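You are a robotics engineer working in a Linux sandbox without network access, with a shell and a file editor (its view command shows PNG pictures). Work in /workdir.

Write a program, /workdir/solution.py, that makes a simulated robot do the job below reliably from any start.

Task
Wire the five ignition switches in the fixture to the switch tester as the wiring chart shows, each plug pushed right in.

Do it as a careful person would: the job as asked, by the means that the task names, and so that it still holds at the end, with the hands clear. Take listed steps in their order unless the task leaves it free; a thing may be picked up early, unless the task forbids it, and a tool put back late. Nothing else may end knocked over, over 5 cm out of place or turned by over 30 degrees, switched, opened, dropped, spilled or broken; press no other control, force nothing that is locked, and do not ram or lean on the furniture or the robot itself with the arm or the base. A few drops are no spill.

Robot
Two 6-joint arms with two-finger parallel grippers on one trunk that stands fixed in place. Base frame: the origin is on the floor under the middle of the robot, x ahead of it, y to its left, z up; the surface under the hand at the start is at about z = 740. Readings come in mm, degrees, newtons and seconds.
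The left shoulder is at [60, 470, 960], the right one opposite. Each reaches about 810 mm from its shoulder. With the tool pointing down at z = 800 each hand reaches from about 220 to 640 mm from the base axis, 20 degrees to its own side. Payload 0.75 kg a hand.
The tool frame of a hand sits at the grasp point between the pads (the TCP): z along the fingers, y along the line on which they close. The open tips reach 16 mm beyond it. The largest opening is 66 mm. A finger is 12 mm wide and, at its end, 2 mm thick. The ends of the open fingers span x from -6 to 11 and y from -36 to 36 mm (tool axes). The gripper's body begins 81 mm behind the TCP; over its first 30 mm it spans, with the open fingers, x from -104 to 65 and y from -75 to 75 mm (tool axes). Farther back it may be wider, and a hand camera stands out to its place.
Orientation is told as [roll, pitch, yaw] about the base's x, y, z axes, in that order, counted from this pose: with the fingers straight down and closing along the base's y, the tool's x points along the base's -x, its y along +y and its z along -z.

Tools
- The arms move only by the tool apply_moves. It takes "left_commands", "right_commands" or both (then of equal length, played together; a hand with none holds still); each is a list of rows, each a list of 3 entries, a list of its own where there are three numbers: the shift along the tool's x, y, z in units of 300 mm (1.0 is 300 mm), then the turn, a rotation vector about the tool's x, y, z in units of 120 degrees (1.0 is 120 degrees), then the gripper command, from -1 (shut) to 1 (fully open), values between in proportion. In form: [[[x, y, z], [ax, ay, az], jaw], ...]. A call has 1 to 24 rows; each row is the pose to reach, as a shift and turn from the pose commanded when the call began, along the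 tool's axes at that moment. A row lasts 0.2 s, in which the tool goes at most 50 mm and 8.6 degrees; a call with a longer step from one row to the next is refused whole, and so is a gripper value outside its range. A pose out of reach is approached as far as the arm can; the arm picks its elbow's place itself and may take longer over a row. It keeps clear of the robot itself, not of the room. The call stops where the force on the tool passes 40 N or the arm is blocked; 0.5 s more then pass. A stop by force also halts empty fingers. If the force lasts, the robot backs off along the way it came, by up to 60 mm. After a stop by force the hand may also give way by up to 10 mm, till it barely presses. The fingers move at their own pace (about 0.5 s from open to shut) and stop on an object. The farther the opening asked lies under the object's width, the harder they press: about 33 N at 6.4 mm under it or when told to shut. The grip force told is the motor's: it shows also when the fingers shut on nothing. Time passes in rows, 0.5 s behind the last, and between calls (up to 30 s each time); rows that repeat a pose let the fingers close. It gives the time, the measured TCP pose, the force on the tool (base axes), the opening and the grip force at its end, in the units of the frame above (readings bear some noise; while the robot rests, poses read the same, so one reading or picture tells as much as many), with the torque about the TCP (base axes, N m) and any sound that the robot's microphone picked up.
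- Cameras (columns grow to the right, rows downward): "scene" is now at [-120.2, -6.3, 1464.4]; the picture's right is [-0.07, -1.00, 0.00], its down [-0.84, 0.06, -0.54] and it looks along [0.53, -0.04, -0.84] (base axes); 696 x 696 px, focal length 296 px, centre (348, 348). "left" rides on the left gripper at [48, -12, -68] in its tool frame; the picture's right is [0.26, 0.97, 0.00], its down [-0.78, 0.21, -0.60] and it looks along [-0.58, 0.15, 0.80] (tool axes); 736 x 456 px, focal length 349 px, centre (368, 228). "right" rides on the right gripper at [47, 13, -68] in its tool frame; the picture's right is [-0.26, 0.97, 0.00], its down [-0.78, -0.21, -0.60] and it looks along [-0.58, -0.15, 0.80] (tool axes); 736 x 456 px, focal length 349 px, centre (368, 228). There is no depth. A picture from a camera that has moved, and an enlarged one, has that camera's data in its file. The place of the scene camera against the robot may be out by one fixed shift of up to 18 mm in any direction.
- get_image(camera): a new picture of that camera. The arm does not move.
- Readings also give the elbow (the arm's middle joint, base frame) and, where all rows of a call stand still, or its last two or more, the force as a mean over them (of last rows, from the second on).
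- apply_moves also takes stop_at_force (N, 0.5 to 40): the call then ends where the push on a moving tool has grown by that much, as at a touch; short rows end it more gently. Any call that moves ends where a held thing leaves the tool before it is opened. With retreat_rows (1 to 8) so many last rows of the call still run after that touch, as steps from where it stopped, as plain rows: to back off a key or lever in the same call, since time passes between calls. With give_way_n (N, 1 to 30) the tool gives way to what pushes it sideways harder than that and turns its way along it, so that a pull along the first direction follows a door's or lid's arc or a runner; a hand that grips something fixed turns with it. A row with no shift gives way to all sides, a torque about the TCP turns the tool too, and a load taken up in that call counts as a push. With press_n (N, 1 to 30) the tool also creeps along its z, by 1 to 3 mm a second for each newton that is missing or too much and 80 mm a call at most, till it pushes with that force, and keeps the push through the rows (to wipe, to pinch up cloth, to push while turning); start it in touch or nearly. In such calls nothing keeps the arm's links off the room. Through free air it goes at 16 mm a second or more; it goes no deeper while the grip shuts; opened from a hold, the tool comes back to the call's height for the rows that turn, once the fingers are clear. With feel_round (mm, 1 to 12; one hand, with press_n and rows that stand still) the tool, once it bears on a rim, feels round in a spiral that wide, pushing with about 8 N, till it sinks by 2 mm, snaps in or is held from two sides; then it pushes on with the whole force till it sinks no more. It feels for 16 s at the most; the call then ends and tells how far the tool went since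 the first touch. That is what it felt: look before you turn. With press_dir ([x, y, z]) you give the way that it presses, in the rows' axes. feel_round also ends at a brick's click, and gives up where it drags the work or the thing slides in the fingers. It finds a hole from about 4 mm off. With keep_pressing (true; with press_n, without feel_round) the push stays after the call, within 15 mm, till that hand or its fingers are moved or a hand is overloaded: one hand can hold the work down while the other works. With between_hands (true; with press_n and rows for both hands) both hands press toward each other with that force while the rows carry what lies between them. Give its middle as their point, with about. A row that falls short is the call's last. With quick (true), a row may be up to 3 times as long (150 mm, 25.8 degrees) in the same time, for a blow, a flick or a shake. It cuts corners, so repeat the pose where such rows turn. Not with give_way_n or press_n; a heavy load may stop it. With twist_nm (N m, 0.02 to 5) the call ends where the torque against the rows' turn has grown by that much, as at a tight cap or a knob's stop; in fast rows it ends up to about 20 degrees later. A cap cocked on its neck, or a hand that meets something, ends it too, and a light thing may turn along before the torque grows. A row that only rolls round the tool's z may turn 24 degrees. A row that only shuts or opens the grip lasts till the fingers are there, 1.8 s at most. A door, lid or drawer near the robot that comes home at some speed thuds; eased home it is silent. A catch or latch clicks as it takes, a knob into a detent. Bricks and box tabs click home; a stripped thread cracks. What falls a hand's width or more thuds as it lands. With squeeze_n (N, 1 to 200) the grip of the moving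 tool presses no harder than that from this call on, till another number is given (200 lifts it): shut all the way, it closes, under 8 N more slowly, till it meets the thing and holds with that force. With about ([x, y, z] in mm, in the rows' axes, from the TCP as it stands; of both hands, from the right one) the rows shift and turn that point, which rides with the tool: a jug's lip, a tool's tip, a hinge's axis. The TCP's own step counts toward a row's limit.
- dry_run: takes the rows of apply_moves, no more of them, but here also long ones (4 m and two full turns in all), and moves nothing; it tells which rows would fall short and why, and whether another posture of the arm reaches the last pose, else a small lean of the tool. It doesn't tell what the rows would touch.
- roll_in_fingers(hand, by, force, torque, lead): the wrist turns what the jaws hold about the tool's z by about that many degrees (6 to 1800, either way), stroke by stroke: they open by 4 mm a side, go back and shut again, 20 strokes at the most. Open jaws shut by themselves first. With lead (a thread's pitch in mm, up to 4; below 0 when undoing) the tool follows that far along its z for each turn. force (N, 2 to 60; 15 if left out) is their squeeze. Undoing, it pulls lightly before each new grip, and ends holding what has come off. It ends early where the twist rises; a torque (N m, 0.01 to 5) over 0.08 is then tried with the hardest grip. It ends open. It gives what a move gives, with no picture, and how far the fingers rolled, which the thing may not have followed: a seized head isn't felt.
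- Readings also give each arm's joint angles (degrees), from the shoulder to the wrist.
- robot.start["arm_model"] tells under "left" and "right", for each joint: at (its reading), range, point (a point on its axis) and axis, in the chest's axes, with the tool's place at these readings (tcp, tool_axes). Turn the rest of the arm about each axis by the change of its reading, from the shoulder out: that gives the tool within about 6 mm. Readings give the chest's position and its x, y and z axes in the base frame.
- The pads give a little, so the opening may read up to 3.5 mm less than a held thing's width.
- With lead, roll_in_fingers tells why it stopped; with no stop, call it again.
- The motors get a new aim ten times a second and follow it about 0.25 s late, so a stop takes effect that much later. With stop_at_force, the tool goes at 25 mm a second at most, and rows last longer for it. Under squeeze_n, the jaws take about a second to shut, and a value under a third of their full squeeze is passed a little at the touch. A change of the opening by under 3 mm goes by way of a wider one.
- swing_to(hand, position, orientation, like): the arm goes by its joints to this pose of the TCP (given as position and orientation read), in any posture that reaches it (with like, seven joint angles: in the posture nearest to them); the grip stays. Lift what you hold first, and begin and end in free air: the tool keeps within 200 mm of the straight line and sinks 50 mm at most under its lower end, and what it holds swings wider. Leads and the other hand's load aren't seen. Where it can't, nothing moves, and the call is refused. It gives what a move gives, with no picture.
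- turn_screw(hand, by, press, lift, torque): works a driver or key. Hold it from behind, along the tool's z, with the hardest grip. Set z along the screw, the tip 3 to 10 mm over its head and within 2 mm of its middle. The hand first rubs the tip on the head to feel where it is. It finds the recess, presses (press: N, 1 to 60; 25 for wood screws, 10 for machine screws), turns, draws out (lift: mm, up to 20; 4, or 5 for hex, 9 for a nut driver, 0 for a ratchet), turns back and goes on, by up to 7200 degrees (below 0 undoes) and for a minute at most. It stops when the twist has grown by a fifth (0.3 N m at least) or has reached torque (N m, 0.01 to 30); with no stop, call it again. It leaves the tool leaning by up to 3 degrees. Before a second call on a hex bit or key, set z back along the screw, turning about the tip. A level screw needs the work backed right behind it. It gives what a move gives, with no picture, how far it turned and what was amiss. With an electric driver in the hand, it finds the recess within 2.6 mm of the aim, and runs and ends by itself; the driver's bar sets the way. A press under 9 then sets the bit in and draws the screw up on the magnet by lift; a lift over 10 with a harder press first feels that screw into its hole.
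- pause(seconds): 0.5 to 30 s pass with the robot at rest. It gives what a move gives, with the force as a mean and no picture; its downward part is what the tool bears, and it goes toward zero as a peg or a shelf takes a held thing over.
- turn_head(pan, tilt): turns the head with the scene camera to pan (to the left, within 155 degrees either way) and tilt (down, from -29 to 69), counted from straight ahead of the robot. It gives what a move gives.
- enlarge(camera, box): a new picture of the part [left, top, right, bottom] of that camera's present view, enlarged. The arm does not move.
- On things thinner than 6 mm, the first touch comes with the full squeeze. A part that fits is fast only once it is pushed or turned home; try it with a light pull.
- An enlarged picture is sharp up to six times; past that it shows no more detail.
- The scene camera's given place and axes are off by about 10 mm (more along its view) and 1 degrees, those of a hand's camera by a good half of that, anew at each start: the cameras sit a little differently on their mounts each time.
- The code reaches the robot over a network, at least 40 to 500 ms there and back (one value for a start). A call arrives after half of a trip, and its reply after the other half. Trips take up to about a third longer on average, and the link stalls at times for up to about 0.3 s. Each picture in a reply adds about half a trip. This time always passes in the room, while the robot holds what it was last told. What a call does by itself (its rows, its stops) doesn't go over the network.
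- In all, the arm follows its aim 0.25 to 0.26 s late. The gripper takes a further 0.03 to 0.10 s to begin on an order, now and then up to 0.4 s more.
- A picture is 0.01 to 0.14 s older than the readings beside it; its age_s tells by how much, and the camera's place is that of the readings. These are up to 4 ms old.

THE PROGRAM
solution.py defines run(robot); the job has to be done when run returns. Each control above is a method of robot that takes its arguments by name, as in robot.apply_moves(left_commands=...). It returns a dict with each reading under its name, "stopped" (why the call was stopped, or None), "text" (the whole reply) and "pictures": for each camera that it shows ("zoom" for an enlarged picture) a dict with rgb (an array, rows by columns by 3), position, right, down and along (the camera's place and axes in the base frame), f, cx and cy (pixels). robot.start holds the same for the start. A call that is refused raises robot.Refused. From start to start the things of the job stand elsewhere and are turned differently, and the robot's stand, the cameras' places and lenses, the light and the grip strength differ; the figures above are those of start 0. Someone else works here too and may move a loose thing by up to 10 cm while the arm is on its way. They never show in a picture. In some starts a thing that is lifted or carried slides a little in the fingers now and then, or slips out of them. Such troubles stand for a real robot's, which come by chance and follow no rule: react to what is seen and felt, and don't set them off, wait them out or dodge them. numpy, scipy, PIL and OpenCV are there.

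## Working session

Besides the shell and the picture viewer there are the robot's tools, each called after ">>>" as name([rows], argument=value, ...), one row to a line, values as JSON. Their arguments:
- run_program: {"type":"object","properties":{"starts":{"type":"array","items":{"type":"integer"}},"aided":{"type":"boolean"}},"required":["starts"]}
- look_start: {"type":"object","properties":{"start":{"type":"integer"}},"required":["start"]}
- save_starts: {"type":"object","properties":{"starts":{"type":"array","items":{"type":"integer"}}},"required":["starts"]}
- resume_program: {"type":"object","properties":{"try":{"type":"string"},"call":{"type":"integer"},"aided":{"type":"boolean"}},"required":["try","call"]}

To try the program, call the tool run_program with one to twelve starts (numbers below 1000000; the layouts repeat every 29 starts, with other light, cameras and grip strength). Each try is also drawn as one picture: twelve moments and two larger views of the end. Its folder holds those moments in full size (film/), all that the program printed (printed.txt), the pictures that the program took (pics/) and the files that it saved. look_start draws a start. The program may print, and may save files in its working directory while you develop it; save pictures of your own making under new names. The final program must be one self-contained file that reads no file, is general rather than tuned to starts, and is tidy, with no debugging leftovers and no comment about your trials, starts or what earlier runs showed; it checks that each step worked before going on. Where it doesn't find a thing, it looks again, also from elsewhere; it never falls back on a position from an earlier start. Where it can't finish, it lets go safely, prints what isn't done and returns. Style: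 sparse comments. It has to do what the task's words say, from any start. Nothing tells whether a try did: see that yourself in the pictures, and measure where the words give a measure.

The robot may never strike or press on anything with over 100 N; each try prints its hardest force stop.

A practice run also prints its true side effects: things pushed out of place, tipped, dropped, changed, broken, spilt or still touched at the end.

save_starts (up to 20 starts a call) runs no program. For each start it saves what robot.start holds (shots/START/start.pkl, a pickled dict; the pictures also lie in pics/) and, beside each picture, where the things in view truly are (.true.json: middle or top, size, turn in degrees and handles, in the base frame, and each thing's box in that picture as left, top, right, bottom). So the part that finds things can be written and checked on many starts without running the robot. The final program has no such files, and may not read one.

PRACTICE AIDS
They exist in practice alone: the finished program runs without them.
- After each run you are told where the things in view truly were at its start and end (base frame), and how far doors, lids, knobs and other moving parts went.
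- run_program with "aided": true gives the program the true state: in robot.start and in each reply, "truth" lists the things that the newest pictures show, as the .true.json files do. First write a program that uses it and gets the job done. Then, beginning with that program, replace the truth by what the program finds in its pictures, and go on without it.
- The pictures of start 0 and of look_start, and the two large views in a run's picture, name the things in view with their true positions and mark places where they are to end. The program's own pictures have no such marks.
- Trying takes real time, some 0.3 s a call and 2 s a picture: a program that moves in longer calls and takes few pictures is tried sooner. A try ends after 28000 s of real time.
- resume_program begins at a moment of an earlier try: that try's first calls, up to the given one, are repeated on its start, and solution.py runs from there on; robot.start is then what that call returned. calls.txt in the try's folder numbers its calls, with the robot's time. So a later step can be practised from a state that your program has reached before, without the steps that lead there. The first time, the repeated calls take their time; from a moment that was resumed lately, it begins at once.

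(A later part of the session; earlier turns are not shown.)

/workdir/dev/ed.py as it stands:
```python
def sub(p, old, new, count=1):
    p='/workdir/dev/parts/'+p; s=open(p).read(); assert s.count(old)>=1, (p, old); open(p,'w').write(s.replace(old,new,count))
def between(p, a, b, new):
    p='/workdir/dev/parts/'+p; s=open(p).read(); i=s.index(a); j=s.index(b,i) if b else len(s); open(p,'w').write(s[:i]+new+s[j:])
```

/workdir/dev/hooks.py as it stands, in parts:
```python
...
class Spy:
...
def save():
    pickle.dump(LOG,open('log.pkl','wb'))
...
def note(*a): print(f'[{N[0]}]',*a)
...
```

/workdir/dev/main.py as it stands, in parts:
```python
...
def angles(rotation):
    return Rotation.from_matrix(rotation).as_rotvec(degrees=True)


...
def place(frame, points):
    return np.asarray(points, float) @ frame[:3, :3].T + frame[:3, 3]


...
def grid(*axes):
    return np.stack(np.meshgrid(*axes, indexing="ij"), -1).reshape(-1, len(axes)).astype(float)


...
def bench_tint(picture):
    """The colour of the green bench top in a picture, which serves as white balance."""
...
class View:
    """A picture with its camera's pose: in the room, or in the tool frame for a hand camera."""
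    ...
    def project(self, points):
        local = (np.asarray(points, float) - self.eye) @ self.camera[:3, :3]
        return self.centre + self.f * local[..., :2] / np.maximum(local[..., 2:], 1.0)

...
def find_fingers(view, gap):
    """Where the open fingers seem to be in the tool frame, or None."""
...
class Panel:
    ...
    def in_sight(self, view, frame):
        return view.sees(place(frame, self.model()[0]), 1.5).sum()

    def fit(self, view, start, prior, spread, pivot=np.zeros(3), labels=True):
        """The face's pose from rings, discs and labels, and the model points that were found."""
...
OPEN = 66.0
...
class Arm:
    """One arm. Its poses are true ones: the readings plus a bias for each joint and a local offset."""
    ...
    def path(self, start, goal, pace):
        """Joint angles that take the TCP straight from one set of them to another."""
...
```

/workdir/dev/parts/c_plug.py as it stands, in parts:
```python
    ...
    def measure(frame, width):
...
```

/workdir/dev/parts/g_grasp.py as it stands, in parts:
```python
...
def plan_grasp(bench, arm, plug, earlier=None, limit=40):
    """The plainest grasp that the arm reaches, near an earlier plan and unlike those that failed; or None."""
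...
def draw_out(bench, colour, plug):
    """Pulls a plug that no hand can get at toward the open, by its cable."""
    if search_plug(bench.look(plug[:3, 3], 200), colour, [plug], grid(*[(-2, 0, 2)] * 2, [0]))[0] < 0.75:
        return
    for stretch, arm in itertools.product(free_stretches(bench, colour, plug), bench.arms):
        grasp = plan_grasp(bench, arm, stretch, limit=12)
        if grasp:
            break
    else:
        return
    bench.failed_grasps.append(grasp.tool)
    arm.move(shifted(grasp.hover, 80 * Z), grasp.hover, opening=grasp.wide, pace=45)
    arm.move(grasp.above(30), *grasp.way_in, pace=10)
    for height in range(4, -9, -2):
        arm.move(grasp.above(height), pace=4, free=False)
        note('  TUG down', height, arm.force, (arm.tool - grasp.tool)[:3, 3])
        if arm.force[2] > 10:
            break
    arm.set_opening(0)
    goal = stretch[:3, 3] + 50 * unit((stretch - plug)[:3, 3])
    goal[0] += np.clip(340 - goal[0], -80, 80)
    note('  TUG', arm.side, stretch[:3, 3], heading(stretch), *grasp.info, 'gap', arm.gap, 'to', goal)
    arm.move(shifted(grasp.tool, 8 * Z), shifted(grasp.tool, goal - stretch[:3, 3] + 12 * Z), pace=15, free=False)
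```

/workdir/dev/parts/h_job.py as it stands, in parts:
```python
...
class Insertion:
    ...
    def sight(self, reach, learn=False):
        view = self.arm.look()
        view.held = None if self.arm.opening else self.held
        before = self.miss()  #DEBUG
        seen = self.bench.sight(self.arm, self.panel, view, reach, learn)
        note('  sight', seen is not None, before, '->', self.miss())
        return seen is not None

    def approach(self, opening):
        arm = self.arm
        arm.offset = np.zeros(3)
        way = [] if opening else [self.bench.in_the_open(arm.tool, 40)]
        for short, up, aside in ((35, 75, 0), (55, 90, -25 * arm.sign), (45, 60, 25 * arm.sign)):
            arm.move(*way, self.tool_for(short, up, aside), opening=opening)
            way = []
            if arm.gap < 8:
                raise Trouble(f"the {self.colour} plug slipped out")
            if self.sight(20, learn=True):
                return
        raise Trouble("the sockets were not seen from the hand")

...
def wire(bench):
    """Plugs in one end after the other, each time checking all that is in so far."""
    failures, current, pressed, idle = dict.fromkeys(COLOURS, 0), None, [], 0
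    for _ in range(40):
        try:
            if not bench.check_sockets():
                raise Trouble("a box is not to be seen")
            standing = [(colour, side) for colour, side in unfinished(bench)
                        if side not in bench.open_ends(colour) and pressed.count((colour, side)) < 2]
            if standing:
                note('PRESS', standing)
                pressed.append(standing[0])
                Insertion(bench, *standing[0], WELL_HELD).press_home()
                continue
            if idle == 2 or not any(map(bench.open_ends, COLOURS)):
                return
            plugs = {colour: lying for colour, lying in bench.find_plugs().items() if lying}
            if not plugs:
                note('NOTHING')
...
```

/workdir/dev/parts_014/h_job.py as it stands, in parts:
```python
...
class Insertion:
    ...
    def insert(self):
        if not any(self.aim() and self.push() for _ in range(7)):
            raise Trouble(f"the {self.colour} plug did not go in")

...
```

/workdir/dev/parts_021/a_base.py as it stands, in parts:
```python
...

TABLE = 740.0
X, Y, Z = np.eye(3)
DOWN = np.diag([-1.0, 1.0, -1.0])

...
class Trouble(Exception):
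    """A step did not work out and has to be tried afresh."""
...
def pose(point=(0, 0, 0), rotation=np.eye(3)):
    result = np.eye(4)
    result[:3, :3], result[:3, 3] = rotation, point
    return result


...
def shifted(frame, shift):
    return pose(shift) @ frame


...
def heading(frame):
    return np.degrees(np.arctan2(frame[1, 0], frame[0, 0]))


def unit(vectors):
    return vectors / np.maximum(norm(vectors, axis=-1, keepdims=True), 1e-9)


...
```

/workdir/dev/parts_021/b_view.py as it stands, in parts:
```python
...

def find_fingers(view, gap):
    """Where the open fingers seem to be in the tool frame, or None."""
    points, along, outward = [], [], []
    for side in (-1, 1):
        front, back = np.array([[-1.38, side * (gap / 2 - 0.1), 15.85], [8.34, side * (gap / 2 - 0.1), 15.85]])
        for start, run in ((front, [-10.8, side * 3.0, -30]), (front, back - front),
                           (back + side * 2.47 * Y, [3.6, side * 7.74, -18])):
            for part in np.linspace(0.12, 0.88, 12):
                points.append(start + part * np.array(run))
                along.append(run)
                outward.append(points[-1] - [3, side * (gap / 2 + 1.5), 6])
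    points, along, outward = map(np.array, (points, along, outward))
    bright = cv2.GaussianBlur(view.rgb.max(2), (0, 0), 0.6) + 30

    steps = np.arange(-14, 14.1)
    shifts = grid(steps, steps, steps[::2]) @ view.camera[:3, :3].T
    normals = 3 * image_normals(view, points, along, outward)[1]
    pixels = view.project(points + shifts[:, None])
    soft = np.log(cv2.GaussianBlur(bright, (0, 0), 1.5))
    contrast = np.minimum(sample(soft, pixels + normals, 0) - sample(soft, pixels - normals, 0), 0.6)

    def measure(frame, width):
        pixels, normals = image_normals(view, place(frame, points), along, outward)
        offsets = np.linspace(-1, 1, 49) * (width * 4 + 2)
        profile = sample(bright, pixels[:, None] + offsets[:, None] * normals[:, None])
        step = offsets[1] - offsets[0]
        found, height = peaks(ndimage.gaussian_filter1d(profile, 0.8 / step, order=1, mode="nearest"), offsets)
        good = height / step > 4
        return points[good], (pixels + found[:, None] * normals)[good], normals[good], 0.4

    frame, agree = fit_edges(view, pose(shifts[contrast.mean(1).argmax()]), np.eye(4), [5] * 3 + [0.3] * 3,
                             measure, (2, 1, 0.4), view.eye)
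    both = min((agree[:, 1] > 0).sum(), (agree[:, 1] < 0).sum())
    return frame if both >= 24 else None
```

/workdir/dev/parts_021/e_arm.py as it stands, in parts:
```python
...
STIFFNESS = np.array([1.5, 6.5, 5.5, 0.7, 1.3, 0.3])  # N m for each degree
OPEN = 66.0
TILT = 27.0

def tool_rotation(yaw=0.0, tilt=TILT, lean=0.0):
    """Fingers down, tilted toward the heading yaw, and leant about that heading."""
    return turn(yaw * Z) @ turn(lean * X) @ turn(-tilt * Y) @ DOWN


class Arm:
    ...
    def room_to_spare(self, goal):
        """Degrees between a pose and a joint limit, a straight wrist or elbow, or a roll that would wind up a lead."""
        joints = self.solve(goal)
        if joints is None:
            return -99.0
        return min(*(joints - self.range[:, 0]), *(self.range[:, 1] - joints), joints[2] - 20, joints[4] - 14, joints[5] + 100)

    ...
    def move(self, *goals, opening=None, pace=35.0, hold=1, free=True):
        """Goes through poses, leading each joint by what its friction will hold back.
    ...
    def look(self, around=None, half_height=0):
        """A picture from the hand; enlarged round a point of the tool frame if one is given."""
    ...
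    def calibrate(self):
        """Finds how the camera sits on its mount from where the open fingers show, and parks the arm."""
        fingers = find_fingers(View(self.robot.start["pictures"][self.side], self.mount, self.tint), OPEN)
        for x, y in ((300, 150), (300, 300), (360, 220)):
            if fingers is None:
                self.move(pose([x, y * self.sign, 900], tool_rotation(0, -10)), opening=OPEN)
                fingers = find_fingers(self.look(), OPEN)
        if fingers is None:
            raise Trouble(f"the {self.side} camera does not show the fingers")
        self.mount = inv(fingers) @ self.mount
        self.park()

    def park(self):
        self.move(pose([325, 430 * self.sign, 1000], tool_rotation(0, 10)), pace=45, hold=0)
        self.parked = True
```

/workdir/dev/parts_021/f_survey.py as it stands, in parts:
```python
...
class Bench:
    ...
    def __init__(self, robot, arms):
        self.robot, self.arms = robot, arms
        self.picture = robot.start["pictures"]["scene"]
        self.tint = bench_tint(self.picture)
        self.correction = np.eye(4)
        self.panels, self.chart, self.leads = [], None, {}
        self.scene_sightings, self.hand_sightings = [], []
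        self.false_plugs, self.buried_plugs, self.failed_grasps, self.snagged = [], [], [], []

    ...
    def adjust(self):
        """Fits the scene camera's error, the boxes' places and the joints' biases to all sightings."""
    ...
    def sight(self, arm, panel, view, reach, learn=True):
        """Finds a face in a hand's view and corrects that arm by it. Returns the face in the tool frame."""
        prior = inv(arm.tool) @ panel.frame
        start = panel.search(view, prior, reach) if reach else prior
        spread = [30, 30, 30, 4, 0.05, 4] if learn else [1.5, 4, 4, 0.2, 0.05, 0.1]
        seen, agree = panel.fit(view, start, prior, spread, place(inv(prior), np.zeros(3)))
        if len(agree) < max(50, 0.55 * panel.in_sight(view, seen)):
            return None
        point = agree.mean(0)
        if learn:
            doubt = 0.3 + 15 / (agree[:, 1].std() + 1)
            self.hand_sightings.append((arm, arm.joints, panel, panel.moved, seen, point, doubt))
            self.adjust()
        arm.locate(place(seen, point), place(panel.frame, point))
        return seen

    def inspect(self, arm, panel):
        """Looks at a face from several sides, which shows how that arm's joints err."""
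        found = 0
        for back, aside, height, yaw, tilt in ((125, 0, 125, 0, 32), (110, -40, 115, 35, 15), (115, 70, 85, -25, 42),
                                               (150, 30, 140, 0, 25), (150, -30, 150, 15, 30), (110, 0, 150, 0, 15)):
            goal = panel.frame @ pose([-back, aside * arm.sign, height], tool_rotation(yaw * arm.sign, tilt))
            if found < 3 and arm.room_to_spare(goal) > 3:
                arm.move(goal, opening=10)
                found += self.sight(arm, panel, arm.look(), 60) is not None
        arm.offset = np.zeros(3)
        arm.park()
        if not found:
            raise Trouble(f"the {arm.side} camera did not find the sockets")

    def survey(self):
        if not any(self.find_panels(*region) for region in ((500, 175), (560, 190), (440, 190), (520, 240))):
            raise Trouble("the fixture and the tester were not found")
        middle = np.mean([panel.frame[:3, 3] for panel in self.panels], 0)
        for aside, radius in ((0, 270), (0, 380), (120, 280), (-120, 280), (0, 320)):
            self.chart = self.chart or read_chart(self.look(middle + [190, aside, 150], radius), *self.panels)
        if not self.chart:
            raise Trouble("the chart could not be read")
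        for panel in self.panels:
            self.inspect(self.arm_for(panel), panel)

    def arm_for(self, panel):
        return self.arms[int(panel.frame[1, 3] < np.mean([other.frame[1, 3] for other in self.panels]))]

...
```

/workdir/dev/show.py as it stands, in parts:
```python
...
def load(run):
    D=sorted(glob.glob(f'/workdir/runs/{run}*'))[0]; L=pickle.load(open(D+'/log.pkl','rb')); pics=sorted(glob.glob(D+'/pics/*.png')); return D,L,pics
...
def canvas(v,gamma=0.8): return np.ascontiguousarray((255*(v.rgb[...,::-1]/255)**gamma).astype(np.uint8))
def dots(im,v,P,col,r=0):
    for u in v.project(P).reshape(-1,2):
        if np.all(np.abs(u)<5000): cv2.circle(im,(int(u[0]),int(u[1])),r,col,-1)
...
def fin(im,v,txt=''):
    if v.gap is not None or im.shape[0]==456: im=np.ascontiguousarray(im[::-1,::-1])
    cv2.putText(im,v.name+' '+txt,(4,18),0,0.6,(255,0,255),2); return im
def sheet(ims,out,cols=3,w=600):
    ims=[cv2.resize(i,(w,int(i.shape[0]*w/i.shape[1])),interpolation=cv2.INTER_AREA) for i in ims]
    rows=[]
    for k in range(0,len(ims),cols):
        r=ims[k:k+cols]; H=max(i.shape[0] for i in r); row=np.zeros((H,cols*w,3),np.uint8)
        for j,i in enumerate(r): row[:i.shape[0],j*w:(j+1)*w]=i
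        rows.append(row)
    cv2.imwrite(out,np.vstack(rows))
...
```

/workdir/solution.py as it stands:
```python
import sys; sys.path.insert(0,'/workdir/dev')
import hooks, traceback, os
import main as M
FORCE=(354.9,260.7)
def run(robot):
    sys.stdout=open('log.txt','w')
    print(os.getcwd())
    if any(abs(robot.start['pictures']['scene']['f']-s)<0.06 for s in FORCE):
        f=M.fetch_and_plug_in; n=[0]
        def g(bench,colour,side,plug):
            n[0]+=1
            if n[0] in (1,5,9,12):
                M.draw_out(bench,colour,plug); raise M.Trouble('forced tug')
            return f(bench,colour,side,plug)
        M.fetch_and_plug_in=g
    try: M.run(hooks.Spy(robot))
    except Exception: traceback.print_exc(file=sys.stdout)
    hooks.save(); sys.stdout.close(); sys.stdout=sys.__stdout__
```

View /workdir/view/a.png

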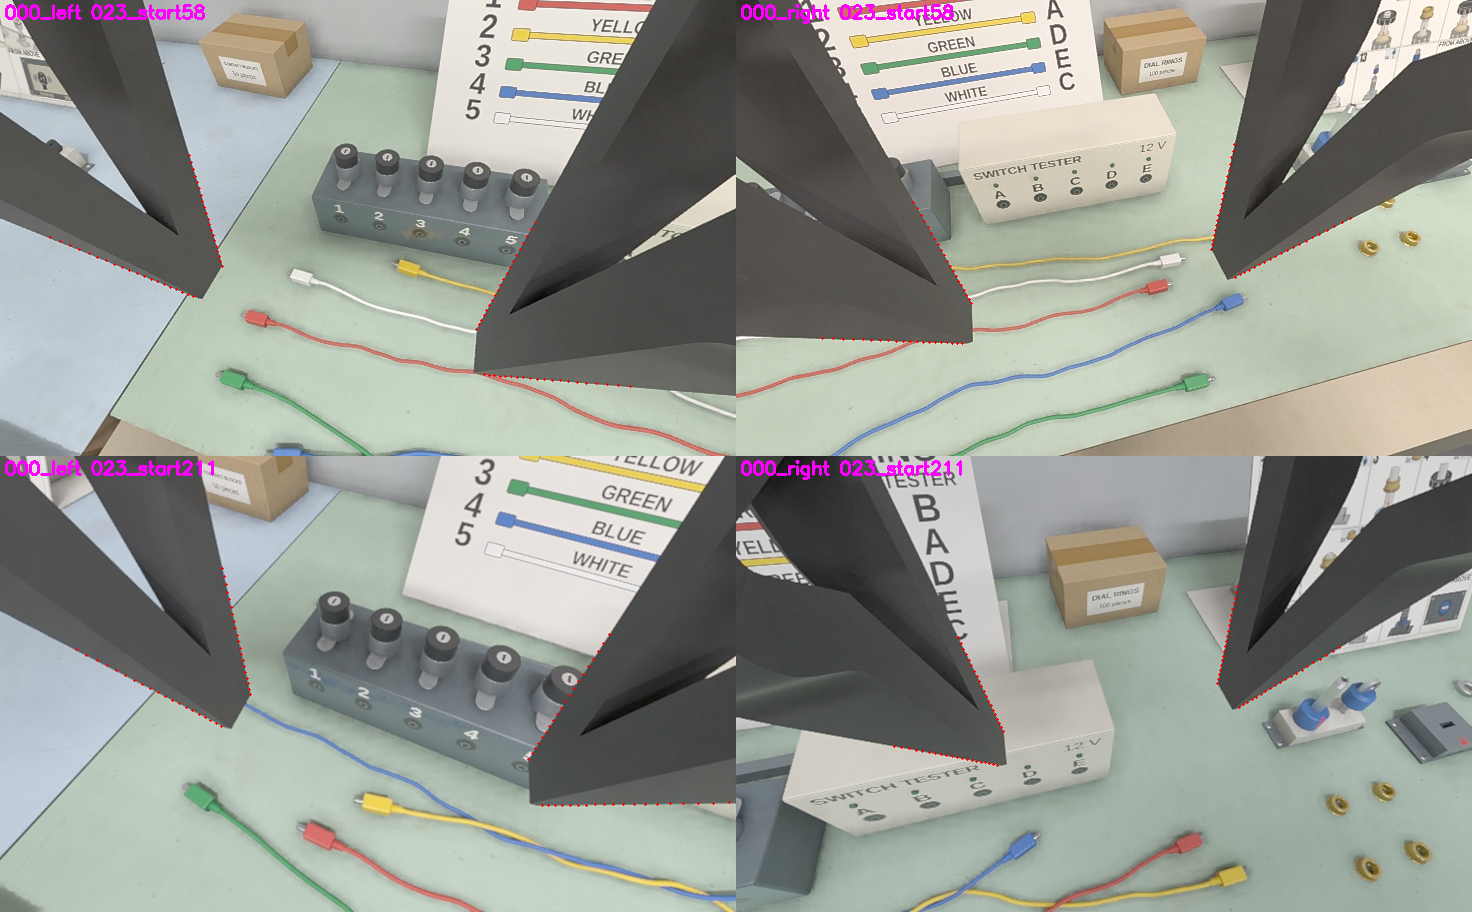

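>>> save_starts(starts=[2000,2001,2002,2003,2004,2005,2006,2007,2008,2009,2010,2011,2012,2013,2014,2015,2016,2017,2018,2019])

```text
shots/2000: start.pkl, pics/000_scene.true.json, pics/000_right.true.json, pics/000_left.true.json
shots/2001: start.pkl, pics/000_scene.true.json, pics/000_right.true.json, pics/000_left.true.json
shots/2002: start.pkl, pics/000_scene.true.json, pics/000_right.true.json, pics/000_left.true.json
shots/2003: start.pkl, pics/000_scene.true.json, pics/000_right.true.json, pics/000_left.true.json
shots/2004: start.pkl, pics/000_scene.true.json, pics/000_right.true.json, pics/000_left.true.json
shots/2005: start.pkl, pics/000_scene.true.json, pics/000_right.true.json, pics/000_left.true.json
shots/2006: start.pkl, pics/000_scene.true.json, pics/000_right.true.json, pics/000_left.true.json
shots/2007: start.pkl, pics/000_scene.true.json, pics/000_right.true.json, pics/000_left.true.json
shots/2008: start.pkl, pics/000_scene.true.json, pics/000_right.true.json, pics/000_left.true.json
shots/2009: start.pkl, pics/000_scene.true.json, pics/000_right.true.json, pics/000_left.true.json
shots/2010: start.pkl, pics/000_scene.true.json, pics/000_right.true.json, pics/000_left.true.json
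shots/2011: start.pkl, pics/000_scene.true.json, pics/000_right.true.json, pics/000_left.true.json
shots/2012: start.pkl, pics/000_scene.true.json, pics/000_right.true.json, pics/000_left.true.json
shots/2013: start.pkl, pics/000_scene.true.json, pics/000_right.true.json, pics/000_left.true.json
shots/2014: start.pkl, pics/000_scene.true.json, pics/000_right.true.json, pics/000_left.true.json
shots/2015: start.pkl, pics/000_scene.true.json, pics/000_right.true.json, pics/000_left.true.json
shots/2016: start.pkl, pics/000_scene.true.json, pics/000_right.true.json, pics/000_left.true.json
shots/2017: start.pkl, pics/000_scene.true.json, pics/000_right.true.json, pics/000_left.true.json
shots/2018: start.pkl, pics/000_scene.true.json, pics/000_right.true.json, pics/000_left.true.json
shots/2019: start.pkl, pics/000_scene.true.json, pics/000_right.true.json, pics/000_left.true.json
```

>>> save_starts(starts=[2020,2021,2022,2023,2024,2025,2026,2027,2028,2029,2030,2031,2032,2033,2034,2035,2036,2037,2038,2039])

```text
shots/2020: start.pkl, pics/000_scene.true.json, pics/000_right.true.json, pics/000_left.true.json
shots/2021: start.pkl, pics/000_scene.true.json, pics/000_right.true.json, pics/000_left.true.json
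shots/2022: start.pkl, pics/000_scene.true.json, pics/000_right.true.json, pics/000_left.true.json
shots/2023: start.pkl, pics/000_scene.true.json, pics/000_right.true.json, pics/000_left.true.json
shots/2024: start.pkl, pics/000_scene.true.json, pics/000_right.true.json, pics/000_left.true.json
shots/2025: start.pkl, pics/000_scene.true.json, pics/000_right.true.json, pics/000_left.true.json
shots/2026: start.pkl, pics/000_scene.true.json, pics/000_right.true.json, pics/000_left.true.json
shots/2027: start.pkl, pics/000_scene.true.json, pics/000_right.true.json, pics/000_left.true.json
shots/2028: start.pkl, pics/000_scene.true.json, pics/000_right.true.json, pics/000_left.true.json
shots/2029: start.pkl, pics/000_scene.true.json, pics/000_right.true.json, pics/000_left.true.json
shots/2030: start.pkl, pics/000_scene.true.json, pics/000_right.true.json, pics/000_left.true.json
shots/2031: start.pkl, pics/000_scene.true.json, pics/000_right.true.json, pics/000_left.true.json
shots/2032: start.pkl, pics/000_scene.true.json, pics/000_right.true.json, pics/000_left.true.json
shots/2033: start.pkl, pics/000_scene.true.json, pics/000_right.true.json, pics/000_left.true.json
shots/2034: start.pkl, pics/000_scene.true.json, pics/000_right.true.json, pics/000_left.true.json
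shots/2035: start.pkl, pics/000_scene.true.json, pics/000_right.true.json, pics/000_left.true.json
shots/2036: start.pkl, pics/000_scene.true.json, pics/000_right.true.json, pics/000_left.true.json
shots/2037: start.pkl, pics/000_scene.true.json, pics/000_right.true.json, pics/000_left.true.json
shots/2038: start.pkl, pics/000_scene.true.json, pics/000_right.true.json, pics/000_left.true.json
shots/2039: start.pkl, pics/000_scene.true.json, pics/000_right.true.json, pics/000_left.true.json
```

>>> save_starts(starts=[2040,2041,2042,2043,2044,2045,2046,2047,2048,2049,2050,2051,2052,2053,2054,2055,2056,2057,2058,2059])

```text
shots/2040: start.pkl, pics/000_scene.true.json, pics/000_right.true.json, pics/000_left.true.json
shots/2041: start.pkl, pics/000_scene.true.json, pics/000_right.true.json, pics/000_left.true.json
shots/2042: start.pkl, pics/000_scene.true.json, pics/000_right.true.json, pics/000_left.true.json
shots/2043: start.pkl, pics/000_scene.true.json, pics/000_right.true.json, pics/000_left.true.json
shots/2044: start.pkl, pics/000_scene.true.json, pics/000_right.true.json, pics/000_left.true.json
shots/2045: start.pkl, pics/000_scene.true.json, pics/000_right.true.json, pics/000_left.true.json
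shots/2046: start.pkl, pics/000_scene.true.json, pics/000_right.true.json, pics/000_left.true.json
shots/2047: start.pkl, pics/000_scene.true.json, pics/000_right.true.json, pics/000_left.true.json
shots/2048: start.pkl, pics/000_scene.true.json, pics/000_right.true.json, pics/000_left.true.json
shots/2049: start.pkl, pics/000_scene.true.json, pics/000_right.true.json, pics/000_left.true.json
shots/2050: start.pkl, pics/000_scene.true.json, pics/000_right.true.json, pics/000_left.true.json
shots/2051: start.pkl, pics/000_scene.true.json, pics/000_right.true.json, pics/000_left.true.json
shots/2052: start.pkl, pics/000_scene.true.json, pics/000_right.true.json, pics/000_left.true.json
shots/2053: start.pkl, pics/000_scene.true.json, pics/000_right.true.json, pics/000_left.true.json
shots/2054: start.pkl, pics/000_scene.true.json, pics/000_right.true.json, pics/000_left.true.json
shots/2055: start.pkl, pics/000_scene.true.json, pics/000_right.true.json, pics/000_left.true.json
shots/2056: start.pkl, pics/000_scene.true.json, pics/000_right.true.json, pics/000_left.true.json
shots/2057: start.pkl, pics/000_scene.true.json, pics/000_right.true.json, pics/000_left.true.json
shots/2058: start.pkl, pics/000_scene.true.json, pics/000_right.true.json, pics/000_left.true.json
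shots/2059: start.pkl, pics/000_scene.true.json, pics/000_right.true.json, pics/000_left.true.json
```

>>> save_starts(starts=[2060,2061,2062,2063,2064,2065,2066,2067,2068,2069,2070,2071,2072,2073,2074,2075,2076,2077,2078,2079])

```text
shots/2060: start.pkl, pics/000_scene.true.json, pics/000_right.true.json, pics/000_left.true.json
shots/2061: start.pkl, pics/000_scene.true.json, pics/000_right.true.json, pics/000_left.true.json
shots/2062: start.pkl, pics/000_scene.true.json, pics/000_right.true.json, pics/000_left.true.json
shots/2063: start.pkl, pics/000_scene.true.json, pics/000_right.true.json, pics/000_left.true.json
shots/2064: start.pkl, pics/000_scene.true.json, pics/000_right.true.json, pics/000_left.true.json
shots/2065: start.pkl, pics/000_scene.true.json, pics/000_right.true.json, pics/000_left.true.json
shots/2066: start.pkl, pics/000_scene.true.json, pics/000_right.true.json, pics/000_left.true.json
shots/2067: start.pkl, pics/000_scene.true.json, pics/000_right.true.json, pics/000_left.true.json
shots/2068: start.pkl, pics/000_scene.true.json, pics/000_right.true.json, pics/000_left.true.json
shots/2069: start.pkl, pics/000_scene.true.json, pics/000_right.true.json, pics/000_left.true.json
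shots/2070: start.pkl, pics/000_scene.true.json, pics/000_right.true.json, pics/000_left.true.json
shots/2071: start.pkl, pics/000_scene.true.json, pics/000_right.true.json, pics/000_left.true.json
shots/2072: start.pkl, pics/000_scene.true.json, pics/000_right.true.json, pics/000_left.true.json
shots/2073: start.pkl, pics/000_scene.true.json, pics/000_right.true.json, pics/000_left.true.json
shots/2074: start.pkl, pics/000_scene.true.json, pics/000_right.true.json, pics/000_left.true.json
shots/2075: start.pkl, pics/000_scene.true.json, pics/000_right.true.json, pics/000_left.true.json
shots/2076: start.pkl, pics/000_scene.true.json, pics/000_right.true.json, pics/000_left.true.json
shots/2077: start.pkl, pics/000_scene.true.json, pics/000_right.true.json, pics/000_left.true.json
shots/2078: start.pkl, pics/000_scene.true.json, pics/000_right.true.json, pics/000_left.true.json
shots/2079: start.pkl, pics/000_scene.true.json, pics/000_right.true.json, pics/000_left.true.json
```

```bash
cd /workdir/dev; cat > hk9.py <<'EOF'
from show import *
import os,time
from multiprocessing import Pool
np.set_printoptions(precision=1,suppress=True,linewidth=200)
class R:
    def __init__(s,st): s.start=st
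def one(s):
    st=pickle.load(open(f'/workdir/shots/{s}/start.pkl','rb')); out=[]
    for side in ('left','right'):
        arm=Arm(R(st),side); v=View(st['pictures'][side],arm.mount,arm.tint); t=time.time()
        f=find_fingers(v,OPEN)
        out.append((s,side,None if f is None else f[:3,3]@arm.mount[:3,:3],None if f is None else (inv(f)@arm.mount)[:3,3],time.time()-t,arm.tint,bench_tint(st['pictures']['scene']),st['pictures']['scene']['f'],np.median(v.grey)))
    return out
rows=sum(Pool(2).map(one,range(2000,2080)),[]); pickle.dump(rows,open('hk9.pkl','wb'))
print('none',[r[:2] for r in rows if r[2] is None])
E=np.array([r[2] for r in rows if r[2] is not None]); print('cam axes std',E.std(0),'mean',E.mean(0),'min',E.min(0),'max',E.max(0),'t',np.mean([r[4] for r in rows]))
for side in ('left','right'):
    rr=[r for r in rows if r[1]==side and r[2] is not None]; P=np.array([r[3] for r in rr]); print(side,P.mean(0),P.std(0))
    for k in range(3):
        o=np.argsort(P[:,k]); print('  ',k,[(rr[i][0],str(P[i])) for i in (*o[:3],*o[-2:])])
print('scene f',sorted((r[7],r[0]) for r in rows[::2])[:3],sorted((r[7],r[0]) for r in rows[::2])[-3:])
print('grey',sorted((round(r[8]),r[0],r[1]) for r in rows)[:4],sorted((round(r[8]),r[0],r[1]) for r in rows)[-4:])
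EOF
time python3 hk9.py
```

```text
none [(2075, 'right')]
cam axes std [3.5 3.6 7.6] mean [-0.1  0.7 -0.8] min [ -8.6  -7.5 -18.2] max [10.7  9.5 20. ] t 0.3188395991921425
left [ 47.1 -12.4 -66.5] [4.9 3.5 6.3]
   0 [(2036, '[ 37.1  -7.3 -61.1]'), (2038, '[ 38.1 -15.8 -64.1]'), (2032, '[ 38.6  -8.8 -64.4]'), (2059, '[ 58.1 -12.5 -69. ]'), (2001, '[ 61.8  -9.4 -75.5]')]
   1 [(2014, '[ 40.7 -21.6 -61.5]'), (2065, '[ 51.6 -20.7 -80.3]'), (2006, '[ 51.8 -18.5 -75.2]'), (2037, '[ 46.9  -4.6 -59.4]'), (2041, '[ 46.1  -4.1 -74.1]')]
   2 [(2065, '[ 51.6 -20.7 -80.3]'), (2053, '[ 54.  -16.4 -79.9]'), (2004, '[ 51.5 -16.4 -78.1]'), (2062, '[ 43.2  -6.  -53.6]'), (2075, '[ 41.4 -10.4 -52. ]')]
right [ 47.8  13.  -67.4] [5.6 3.3 6.1]
   0 [(2074, '[ 34.5   6.8 -58.4]'), (2020, '[ 34.8  13.3 -59.6]'), (2029, '[ 36.1  13.6 -63.2]'), (2047, '[ 57.2  13.4 -75.6]'), (2048, '[ 63.    9.9 -74.4]')]
   1 [(2018, '[ 50.5   4.6 -66.3]'), (2074, '[ 34.5   6.8 -58.4]'), (2035, '[ 44.1   7.8 -63.8]'), (2043, '[ 51.9  20.8 -78.3]'), (2059, '[ 55.5  21.3 -70.1]')]
   2 [(2000, '[ 54.2  15.1 -80. ]'), (2072, '[ 48.3  16.2 -79. ]'), (2043, '[ 51.9  20.8 -78.3]'), (2008, '[ 42.   11.5 -56.1]'), (2051, '[ 42.1   8.5 -51. ]')]
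scene f [(259.3, 2044), (262.8, 2013), (263.0, 2028)] [(359.1, 2074), (361.1, 2050), (361.3, 2014)]
grey [(93, 2025, 'right'), (96, 2057, 'left'), (97, 2005, 'left'), (97, 2072, 'left')] [(157, 2052, 'left'), (161, 2003, 'right'), (163, 2043, 'right'), (174, 2053, 'right')]
real	0m34.355s
user	0m57.959s
sys	0m7.512s
```

```bash
cd /workdir/dev; python3 - <<'EOF'
from ed import *
sub('b_view.py','''    steps = np.arange(-14, 14.1)
    shifts = grid(steps, steps, steps[::2]) @ view.camera[:3, :3].T''','''    steps = np.arange(-15, 15.1)
    shifts = grid(steps, steps, 2 * steps) @ view.camera[:3, :3].T''')
EOF
sh build.sh; cp hk9.pkl hk9_old.pkl; python3 hk9.py | head -2; python3 - <<'EOF'
from show import *
np.set_printoptions(precision=1,suppress=True,linewidth=200)
a=pickle.load(open('hk9_old.pkl','rb')); b=pickle.load(open('hk9.pkl','rb'))
for x,y in zip(a,b):
    if x[2] is None or y[2] is None or norm(x[2]-y[2])>0.3: print(x[:4],y[2:4])
class R:
    def __init__(s,st): s.start=st
ims=[]
for s,side in ((2075,'right'),(2074,'right'),(2014,'left'),(2048,'right')):
    st=pickle.load(open(f'/workdir/shots/{s}/start.pkl','rb'))
    arm=Arm(R(st),side); v=View(st['pictures'][side],arm.mount,arm.tint); r=find_fingers(v,OPEN); v.name=str(s); im=canvas(v,0.6)
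    P=np.array([[x,s*(33-0.1+(2.47+0.43*u if x>0 else 0.1*u)),15.85-u] for s in (-1,1) for u in np.arange(0,30,1.5) for x in (-1.38-0.36*u,8.34+0.2*u)])
    if r is not None: dots(im,v,place(r,P),(0,0,255),1)
    ims.append(fin(im,v,side))
sheet(ims,'/workdir/view/a.png',2,736)
EOF
```

```text
none [(2075, 'right')]
cam axes std [3.5 3.6 7.6] mean [-0.1  0.7 -0.8] min [ -8.6  -7.5 -18.2] max [10.7  9.5 20. ] t 0.7207120209932327
(2075, 'right', None, None) (None, None)
```

View /workdir/view/a.png

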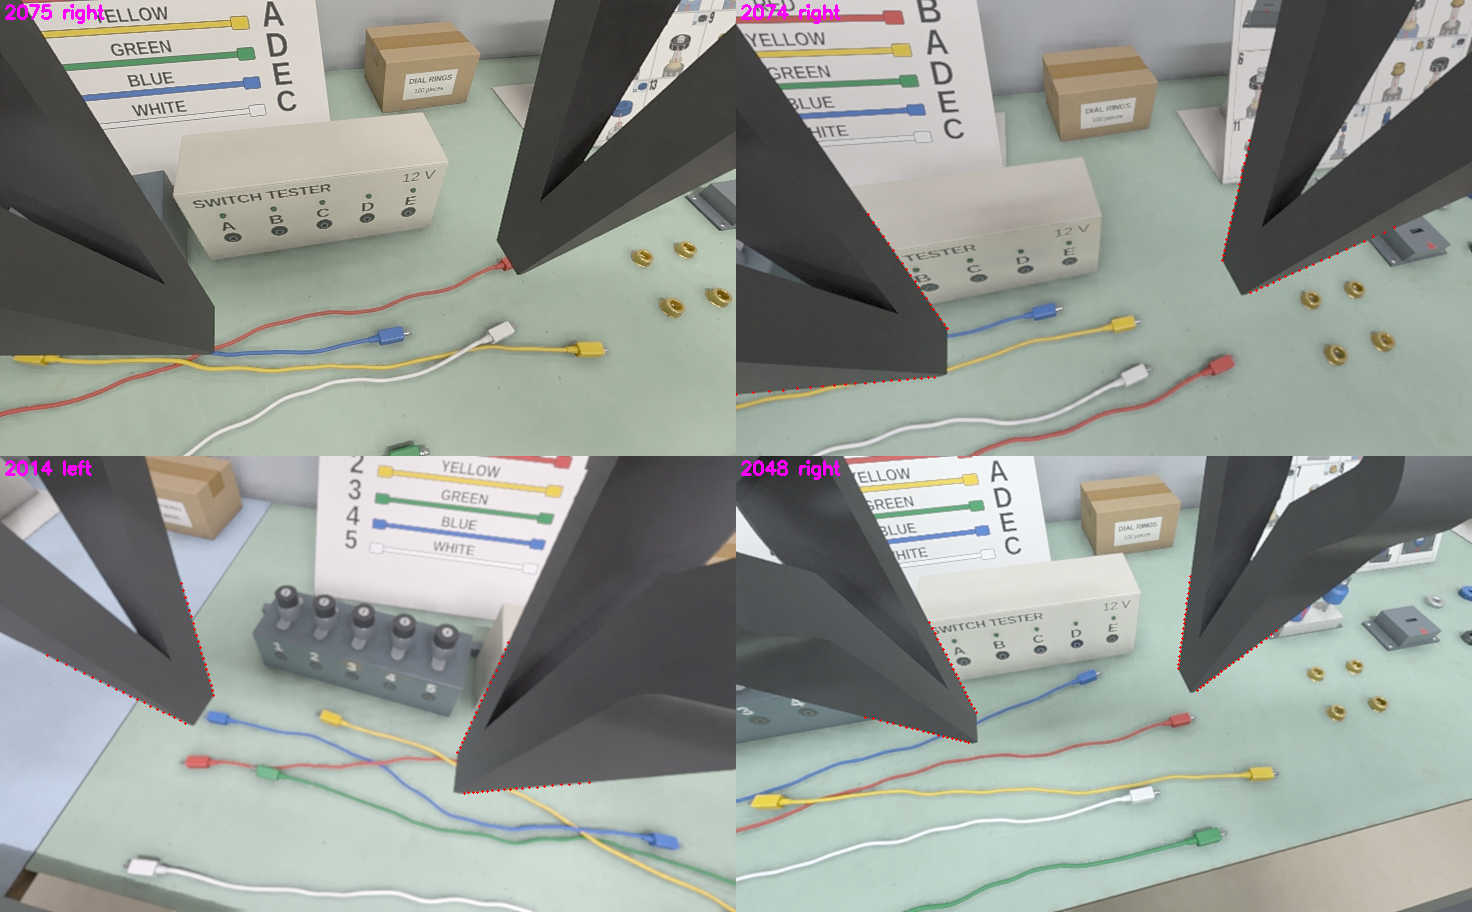

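```bash
cd /workdir/dev; python3 - <<'EOF'
from show import *
np.set_printoptions(precision=2,suppress=True,linewidth=200)
class R:
    def __init__(s,st): s.start=st
of=M.fit_edges
log=[]
def fe(view,start,prior,spread,measure,widths,pivot):
    r=of(view,start,prior,spread,measure,widths,pivot)
    log.append((start[:3,3]@view.camera[:3,:3],r[0][:3,3]@view.camera[:3,:3],angles(r[0][:3,:3]),(r[1][:,1]>0).sum(),(r[1][:,1]<0).sum())); return r
M.fit_edges=fe
rows=[]
for s in range(2000,2080):
    st=pickle.load(open(f'/workdir/shots/{s}/start.pkl','rb'))
    for side in ('left','right'):
        if s%3 and s!=2075: continue
        arm=Arm(R(st),side); v=View(st['pictures'][side],arm.mount,arm.tint); r=find_fingers(v,OPEN)
        rows.append((s,side,*log[-1],st[side+'_finger_gap']))
for r in sorted(rows,key=lambda r:min(r[5:7]))[:12]: print(*r)
EOF
```

```text
2075 right [  1.   1. -20.] [  0.48   0.03 -19.12] [-0.01 -0.03 -0.68] 20 36 65.9
2058 left [4. 3. 4.] [3.79 2.87 4.93] [ 0.14 -0.02 -0.41] 31 34 66.0
2067 left [ 3.  4. -8.] [ 2.68  3.45 -7.05] [-0.12  0.12 -0.16] 36 32 66.1
2022 left [-4.  4.  6.] [-4.02  3.62  6.11] [ 0.18 -0.36  0.3 ] 33 36 66.0
2079 left [  3.  -1. -10.] [ 3.37 -1.81 -9.22] [ 0.34  0.27 -0.15] 33 36 65.8
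2010 right [2. 5. 2.] [2.01 4.93 2.12] [-0.15 -0.32 -0.22] 34 36 65.8
2031 right [-0. -0.  2.] [-0.26 -0.52  2.  ] [-0.17  0.04  0.15] 34 36 65.9
2034 right [-1.  0.  0.] [-0.61 -0.24  0.58] [-0.52  0.09  0.15] 34 36 66.1
2058 right [-3. -2.  6.] [-3.59 -1.87  5.58] [-0.15  0.45 -0.13] 34 34 66.2
2061 left [-2.  1.  6.] [-1.43  1.19  5.57] [-0.19 -0.1   0.71] 34 34 66.0
2064 right [-6. -1.  4.] [-6.21 -1.4   3.38] [-0.27 -0.09  0.23] 34 36 65.9
2070 left [-2.  1.  8.] [-2.14  0.99  7.89] [ 0.28 -0.43 -0.28] 34 36 66.3
```

```bash
cd /workdir/dev; python3 - <<'EOF'
from show import *
np.set_printoptions(precision=2,suppress=True,linewidth=200)
class R:
    def __init__(s,st): s.start=st
of=M.fit_edges
log=[]
def fe(view,start,prior,spread,measure,widths,pivot):
    r=of(view,start,prior,spread,measure,widths,pivot)
    p,px,n,t=measure(r[0],1.0); e=((view.project(place(r[0],p))-px)*n).sum(1)
    print(np.c_[p,e][p[:,1]>0][::2].T)
    log.append(r); return r
M.fit_edges=fe
st=pickle.load(open(f'/workdir/shots/2075/start.pkl','rb')); side='right'
arm=Arm(R(st),side); v=View(st['pictures'][side],arm.mount,arm.tint); r=find_fingers(v,OPEN); v.name=''; im=canvas(v,0.6)
print((inv(log[0][0])@arm.mount)[:3,3])
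dots(im,v,place(*log[0]),(0,0,255),1)
cv2.imwrite('/workdir/view/a.png',cv2.resize(fin(im,v),None,fx=2,fy=2))
EOF
```

```text
[[ -2.68  -4.17  -5.66  -7.15  -8.65 -10.14  -0.21   1.13   2.47   3.82   5.16   6.5    8.77   9.27   9.77  10.26  10.76  11.26]
 [ 33.26  33.67  34.09  34.5   34.92  35.33  32.9   32.9   32.9   32.9   32.9   32.9   36.3   37.37  38.44  39.51  40.58  41.65]
 [ 12.25   8.1    3.96  -0.19  -4.33  -8.48  15.85  15.85  15.85  15.85  15.85  15.85  13.69  11.2    8.72   6.23   3.74   1.25]
 [ -1.6   -1.84  -2.36  -2.1   -2.45  -2.87  -0.17  -0.07   0.03   0.14   0.37   0.53  -4.69  -1.49  -0.49   0.15   3.61  -0.05]]
[ 36.46   9.84 -53.43]
```

View /workdir/view/a.png

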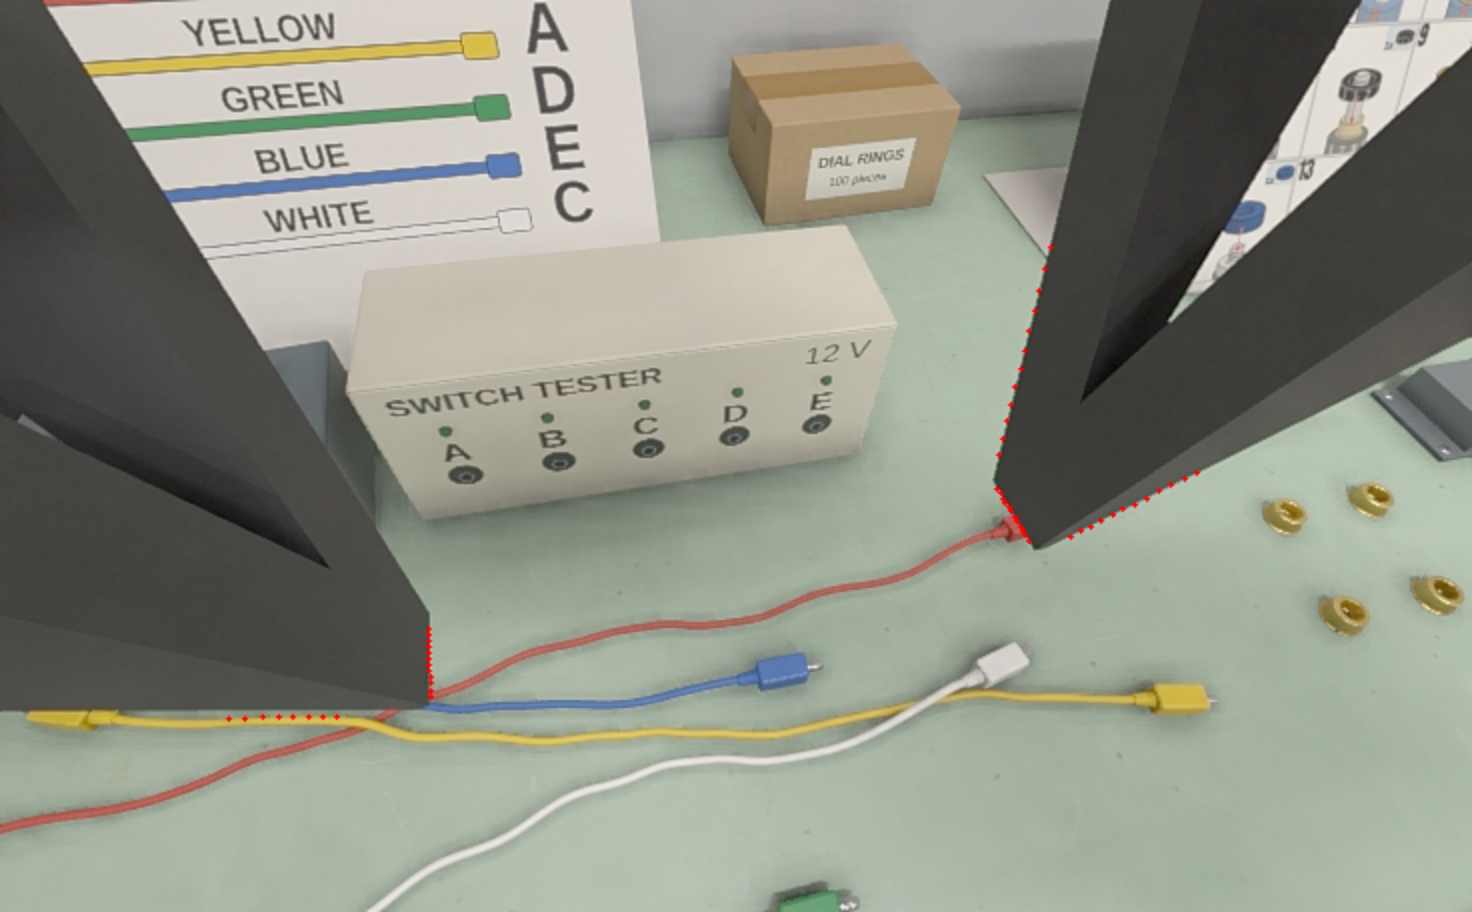

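```bash
cd /workdir/dev; python3 - <<'EOF'
from ed import *
sub('b_view.py','''def find_fingers(view, gap):
    """Where the open fingers seem to be in the tool frame, or None."""''','''def find_fingers(view):
    """Where the open fingers seem to be in the tool frame, and the share of the worse one's outline found."""''')
sub('b_view.py','''        front, back = np.array([[-1.38, side * (gap / 2 - 0.1), 15.85], [8.34, side * (gap / 2 - 0.1), 15.85]])''',
'''        front, back = (np.array([x, side * (OPEN / 2 - 0.1), 15.85]) for x in (-1.38, 8.34))''')
sub('b_view.py','[3, side * (gap / 2 + 1.5), 6]','[3, side * (OPEN / 2 + 1.5), 6]')
sub('b_view.py','''    both = min((agree[:, 1] > 0).sum(), (agree[:, 1] < 0).sum())
    return frame if both >= 24 else None''','''    return frame, 2 * min((agree[:, 1] > 0).sum(), (agree[:, 1] < 0).sum()) / len(points)''')
sub('e_arm.py','OPEN = 66.0\n','')
sub('a_base.py','TABLE = 740.0\n','TABLE = 740.0\nOPEN = 66.0\n')
between('e_arm.py','        fingers = find_fingers(View(','        self.mount = inv(fingers)','''        fits = [find_fingers(View(self.robot.start["pictures"][self.side], self.mount, self.tint))]
        for x, y in ((300, 150), (300, 300), (360, 220)):
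            if fits[-1][1] < 0.8:
                self.move(pose([x, y * self.sign, 900], tool_rotation(0, -10)), opening=OPEN)
                fits.append(find_fingers(self.look()))
        fingers, share = max(fits, key=lambda fit: fit[1])
        note('fingers', [round(fit[1], 2) for fit in fits], (inv(fingers) @ self.mount)[:3, 3])
        if share < 0.5:
            raise Trouble(f"the {self.side} camera does not show the fingers")
''')
sub('f_survey.py','''        if len(agree) < max(50, 0.55 * panel.in_sight(view, seen)):
            return None''','''        if reach > 25: note('  inspect', len(agree), panel.in_sight(view, seen), place(inv(prior), seen[:3, 3]))
        # A search wide enough to take one socket for the next needs several of them in view.
        if len(agree) < max(220 if reach > 25 else 50, 0.55 * panel.in_sight(view, seen)):
            return None''')
between('f_survey.py','    def inspect(self','        arm.offset = np.zeros(3)\n        arm.park()','''    def inspect(self, panel):
        """Looks at a face from several sides, which shows afresh how the joints of its arm err."""
        arm, found = self.arm_for(panel), 0
        self.hand_sightings = [sighting for sighting in self.hand_sightings if sighting[0] is not arm]
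        self.adjust()
        for back, aside, height, yaw, tilt in VIEWPOINTS:
            goal = panel.frame @ pose([-back, aside * arm.sign, height], tool_rotation(yaw * arm.sign, tilt))
            if found < 3 and arm.room_to_spare(goal) > 3:
                arm.move(goal, opening=OPEN)
                found += self.sight(arm, panel, arm.look(), 60) is not None
''')
sub('f_survey.py','''2.5])

''','''2.5])
# Back from a face, aside, up, and the hand's yaw and tilt.
VIEWPOINTS = ((125, 0, 125, 0, 32), (110, -40, 115, 35, 15), (115, 70, 85, -25, 42),
              (150, 30, 140, 0, 25), (150, -30, 150, 15, 30), (110, 0, 150, 0, 15))

''')
sub('f_survey.py','            self.inspect(self.arm_for(panel), panel)','            self.inspect(panel)')
sub('f_survey.py','self.scene_sightings, self.hand_sightings = [], []','self.scene_sightings, self.hand_sightings, self.unseen = [], [], []')
sub('h_job.py','''        raise Trouble("the sockets were not seen from the hand")''','''        self.bench.unseen.append(self.panel)
        raise Trouble("the sockets were not seen from the hand")''')
sub('h_job.py','''                raise Trouble("a box is not to be seen")
''','''                raise Trouble("a box is not to be seen")
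            if bench.unseen:
                bench.inspect(bench.unseen.pop())
                continue
''')
sub('g_grasp.py','''        grasp = plan_grasp(bench, arm, stretch, limit=12)
        if grasp:
            break''','''        pull = 50 * unit((stretch - plug)[:3, 3]) + 12 * Z
        pull[0] += np.clip(340 - stretch[0, 3] - pull[0], -80, 80)
        grasp = plan_grasp(bench, arm, stretch, limit=12)
        if grasp and arm.room_to_spare(shifted(grasp.tool, pull)) > 2:
            break''')
between('g_grasp.py','    goal = stretch[:3, 3] + 50',None,'''    note('  TUG', arm.side, stretch[:3, 3], heading(stretch), *grasp.info, 'gap', arm.gap, 'by', pull)
    arm.move(shifted(grasp.tool, 8 * Z), shifted(grasp.tool, pull), pace=15, free=False)


''')
EOF
sh build.sh; python3 -c "import main"; tail -22 parts/g_grasp.py; for r in 58 90 211 108; do echo $r; grep " held " ../runs/023_start$r/log.txt | awk '{printf "%s ", $3}'; echo; done
```

```text
        return
    for stretch, arm in itertools.product(free_stretches(bench, colour, plug), bench.arms):
        pull = 50 * unit((stretch - plug)[:3, 3]) + 12 * Z
        pull[0] += np.clip(340 - stretch[0, 3] - pull[0], -80, 80)
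        grasp = plan_grasp(bench, arm, stretch, limit=12)
        if grasp and arm.room_to_spare(shifted(grasp.tool, pull)) > 2:
            break
    else:
        return
    bench.failed_grasps.append(grasp.tool)
    arm.move(shifted(grasp.hover, 80 * Z), grasp.hover, opening=grasp.wide, pace=45)
    arm.move(grasp.above(30), *grasp.way_in, pace=10)
    for height in range(4, -9, -2):
        arm.move(grasp.above(height), pace=4, free=False)
        note('  TUG down', height, arm.force, (arm.tool - grasp.tool)[:3, 3])
        if arm.force[2] > 10:
            break
    arm.set_opening(0)
    note('  TUG', arm.side, stretch[:3, 3], heading(stretch), *grasp.info, 'gap', arm.gap, 'by', pull)
    arm.move(shifted(grasp.tool, 8 * Z), shifted(grasp.tool, pull), pace=15, free=False)


58
22 34 46 52 54 54 36 35 36 53 52 40 34 33 32 32 44 52 28 31 42 35 36 28 34 34 24 39 44 36 36 
90
47 48 52 52 47 54 42 42 44 48 44 44 42 47 44 55 39 44 46 53 
211
48 44 49 52 47 46 46 53 58 49 51 44 42 47 56 40 46 36 58 57 27 49 
108
52 53 49 50 57 56 54 138 the the 20 46 46 46 44 46 48 45 45 48 42 48 31 46 46 30 50 
```

```bash
cd /workdir/dev; cat > wrapper.py <<'EOF'
import sys; sys.path.insert(0,'/workdir/dev')
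import hooks, traceback
import main as M
def run(robot):
    sys.stdout=open('log.txt','w')
    try: M.run(hooks.Spy(robot))
    except Exception: traceback.print_exc(file=sys.stdout)
    hooks.save(); sys.stdout.close(); sys.stdout=sys.__stdout__
EOF
cp wrapper.py ../solution.py; cp -r parts parts_024
```

```text
(no output)
```

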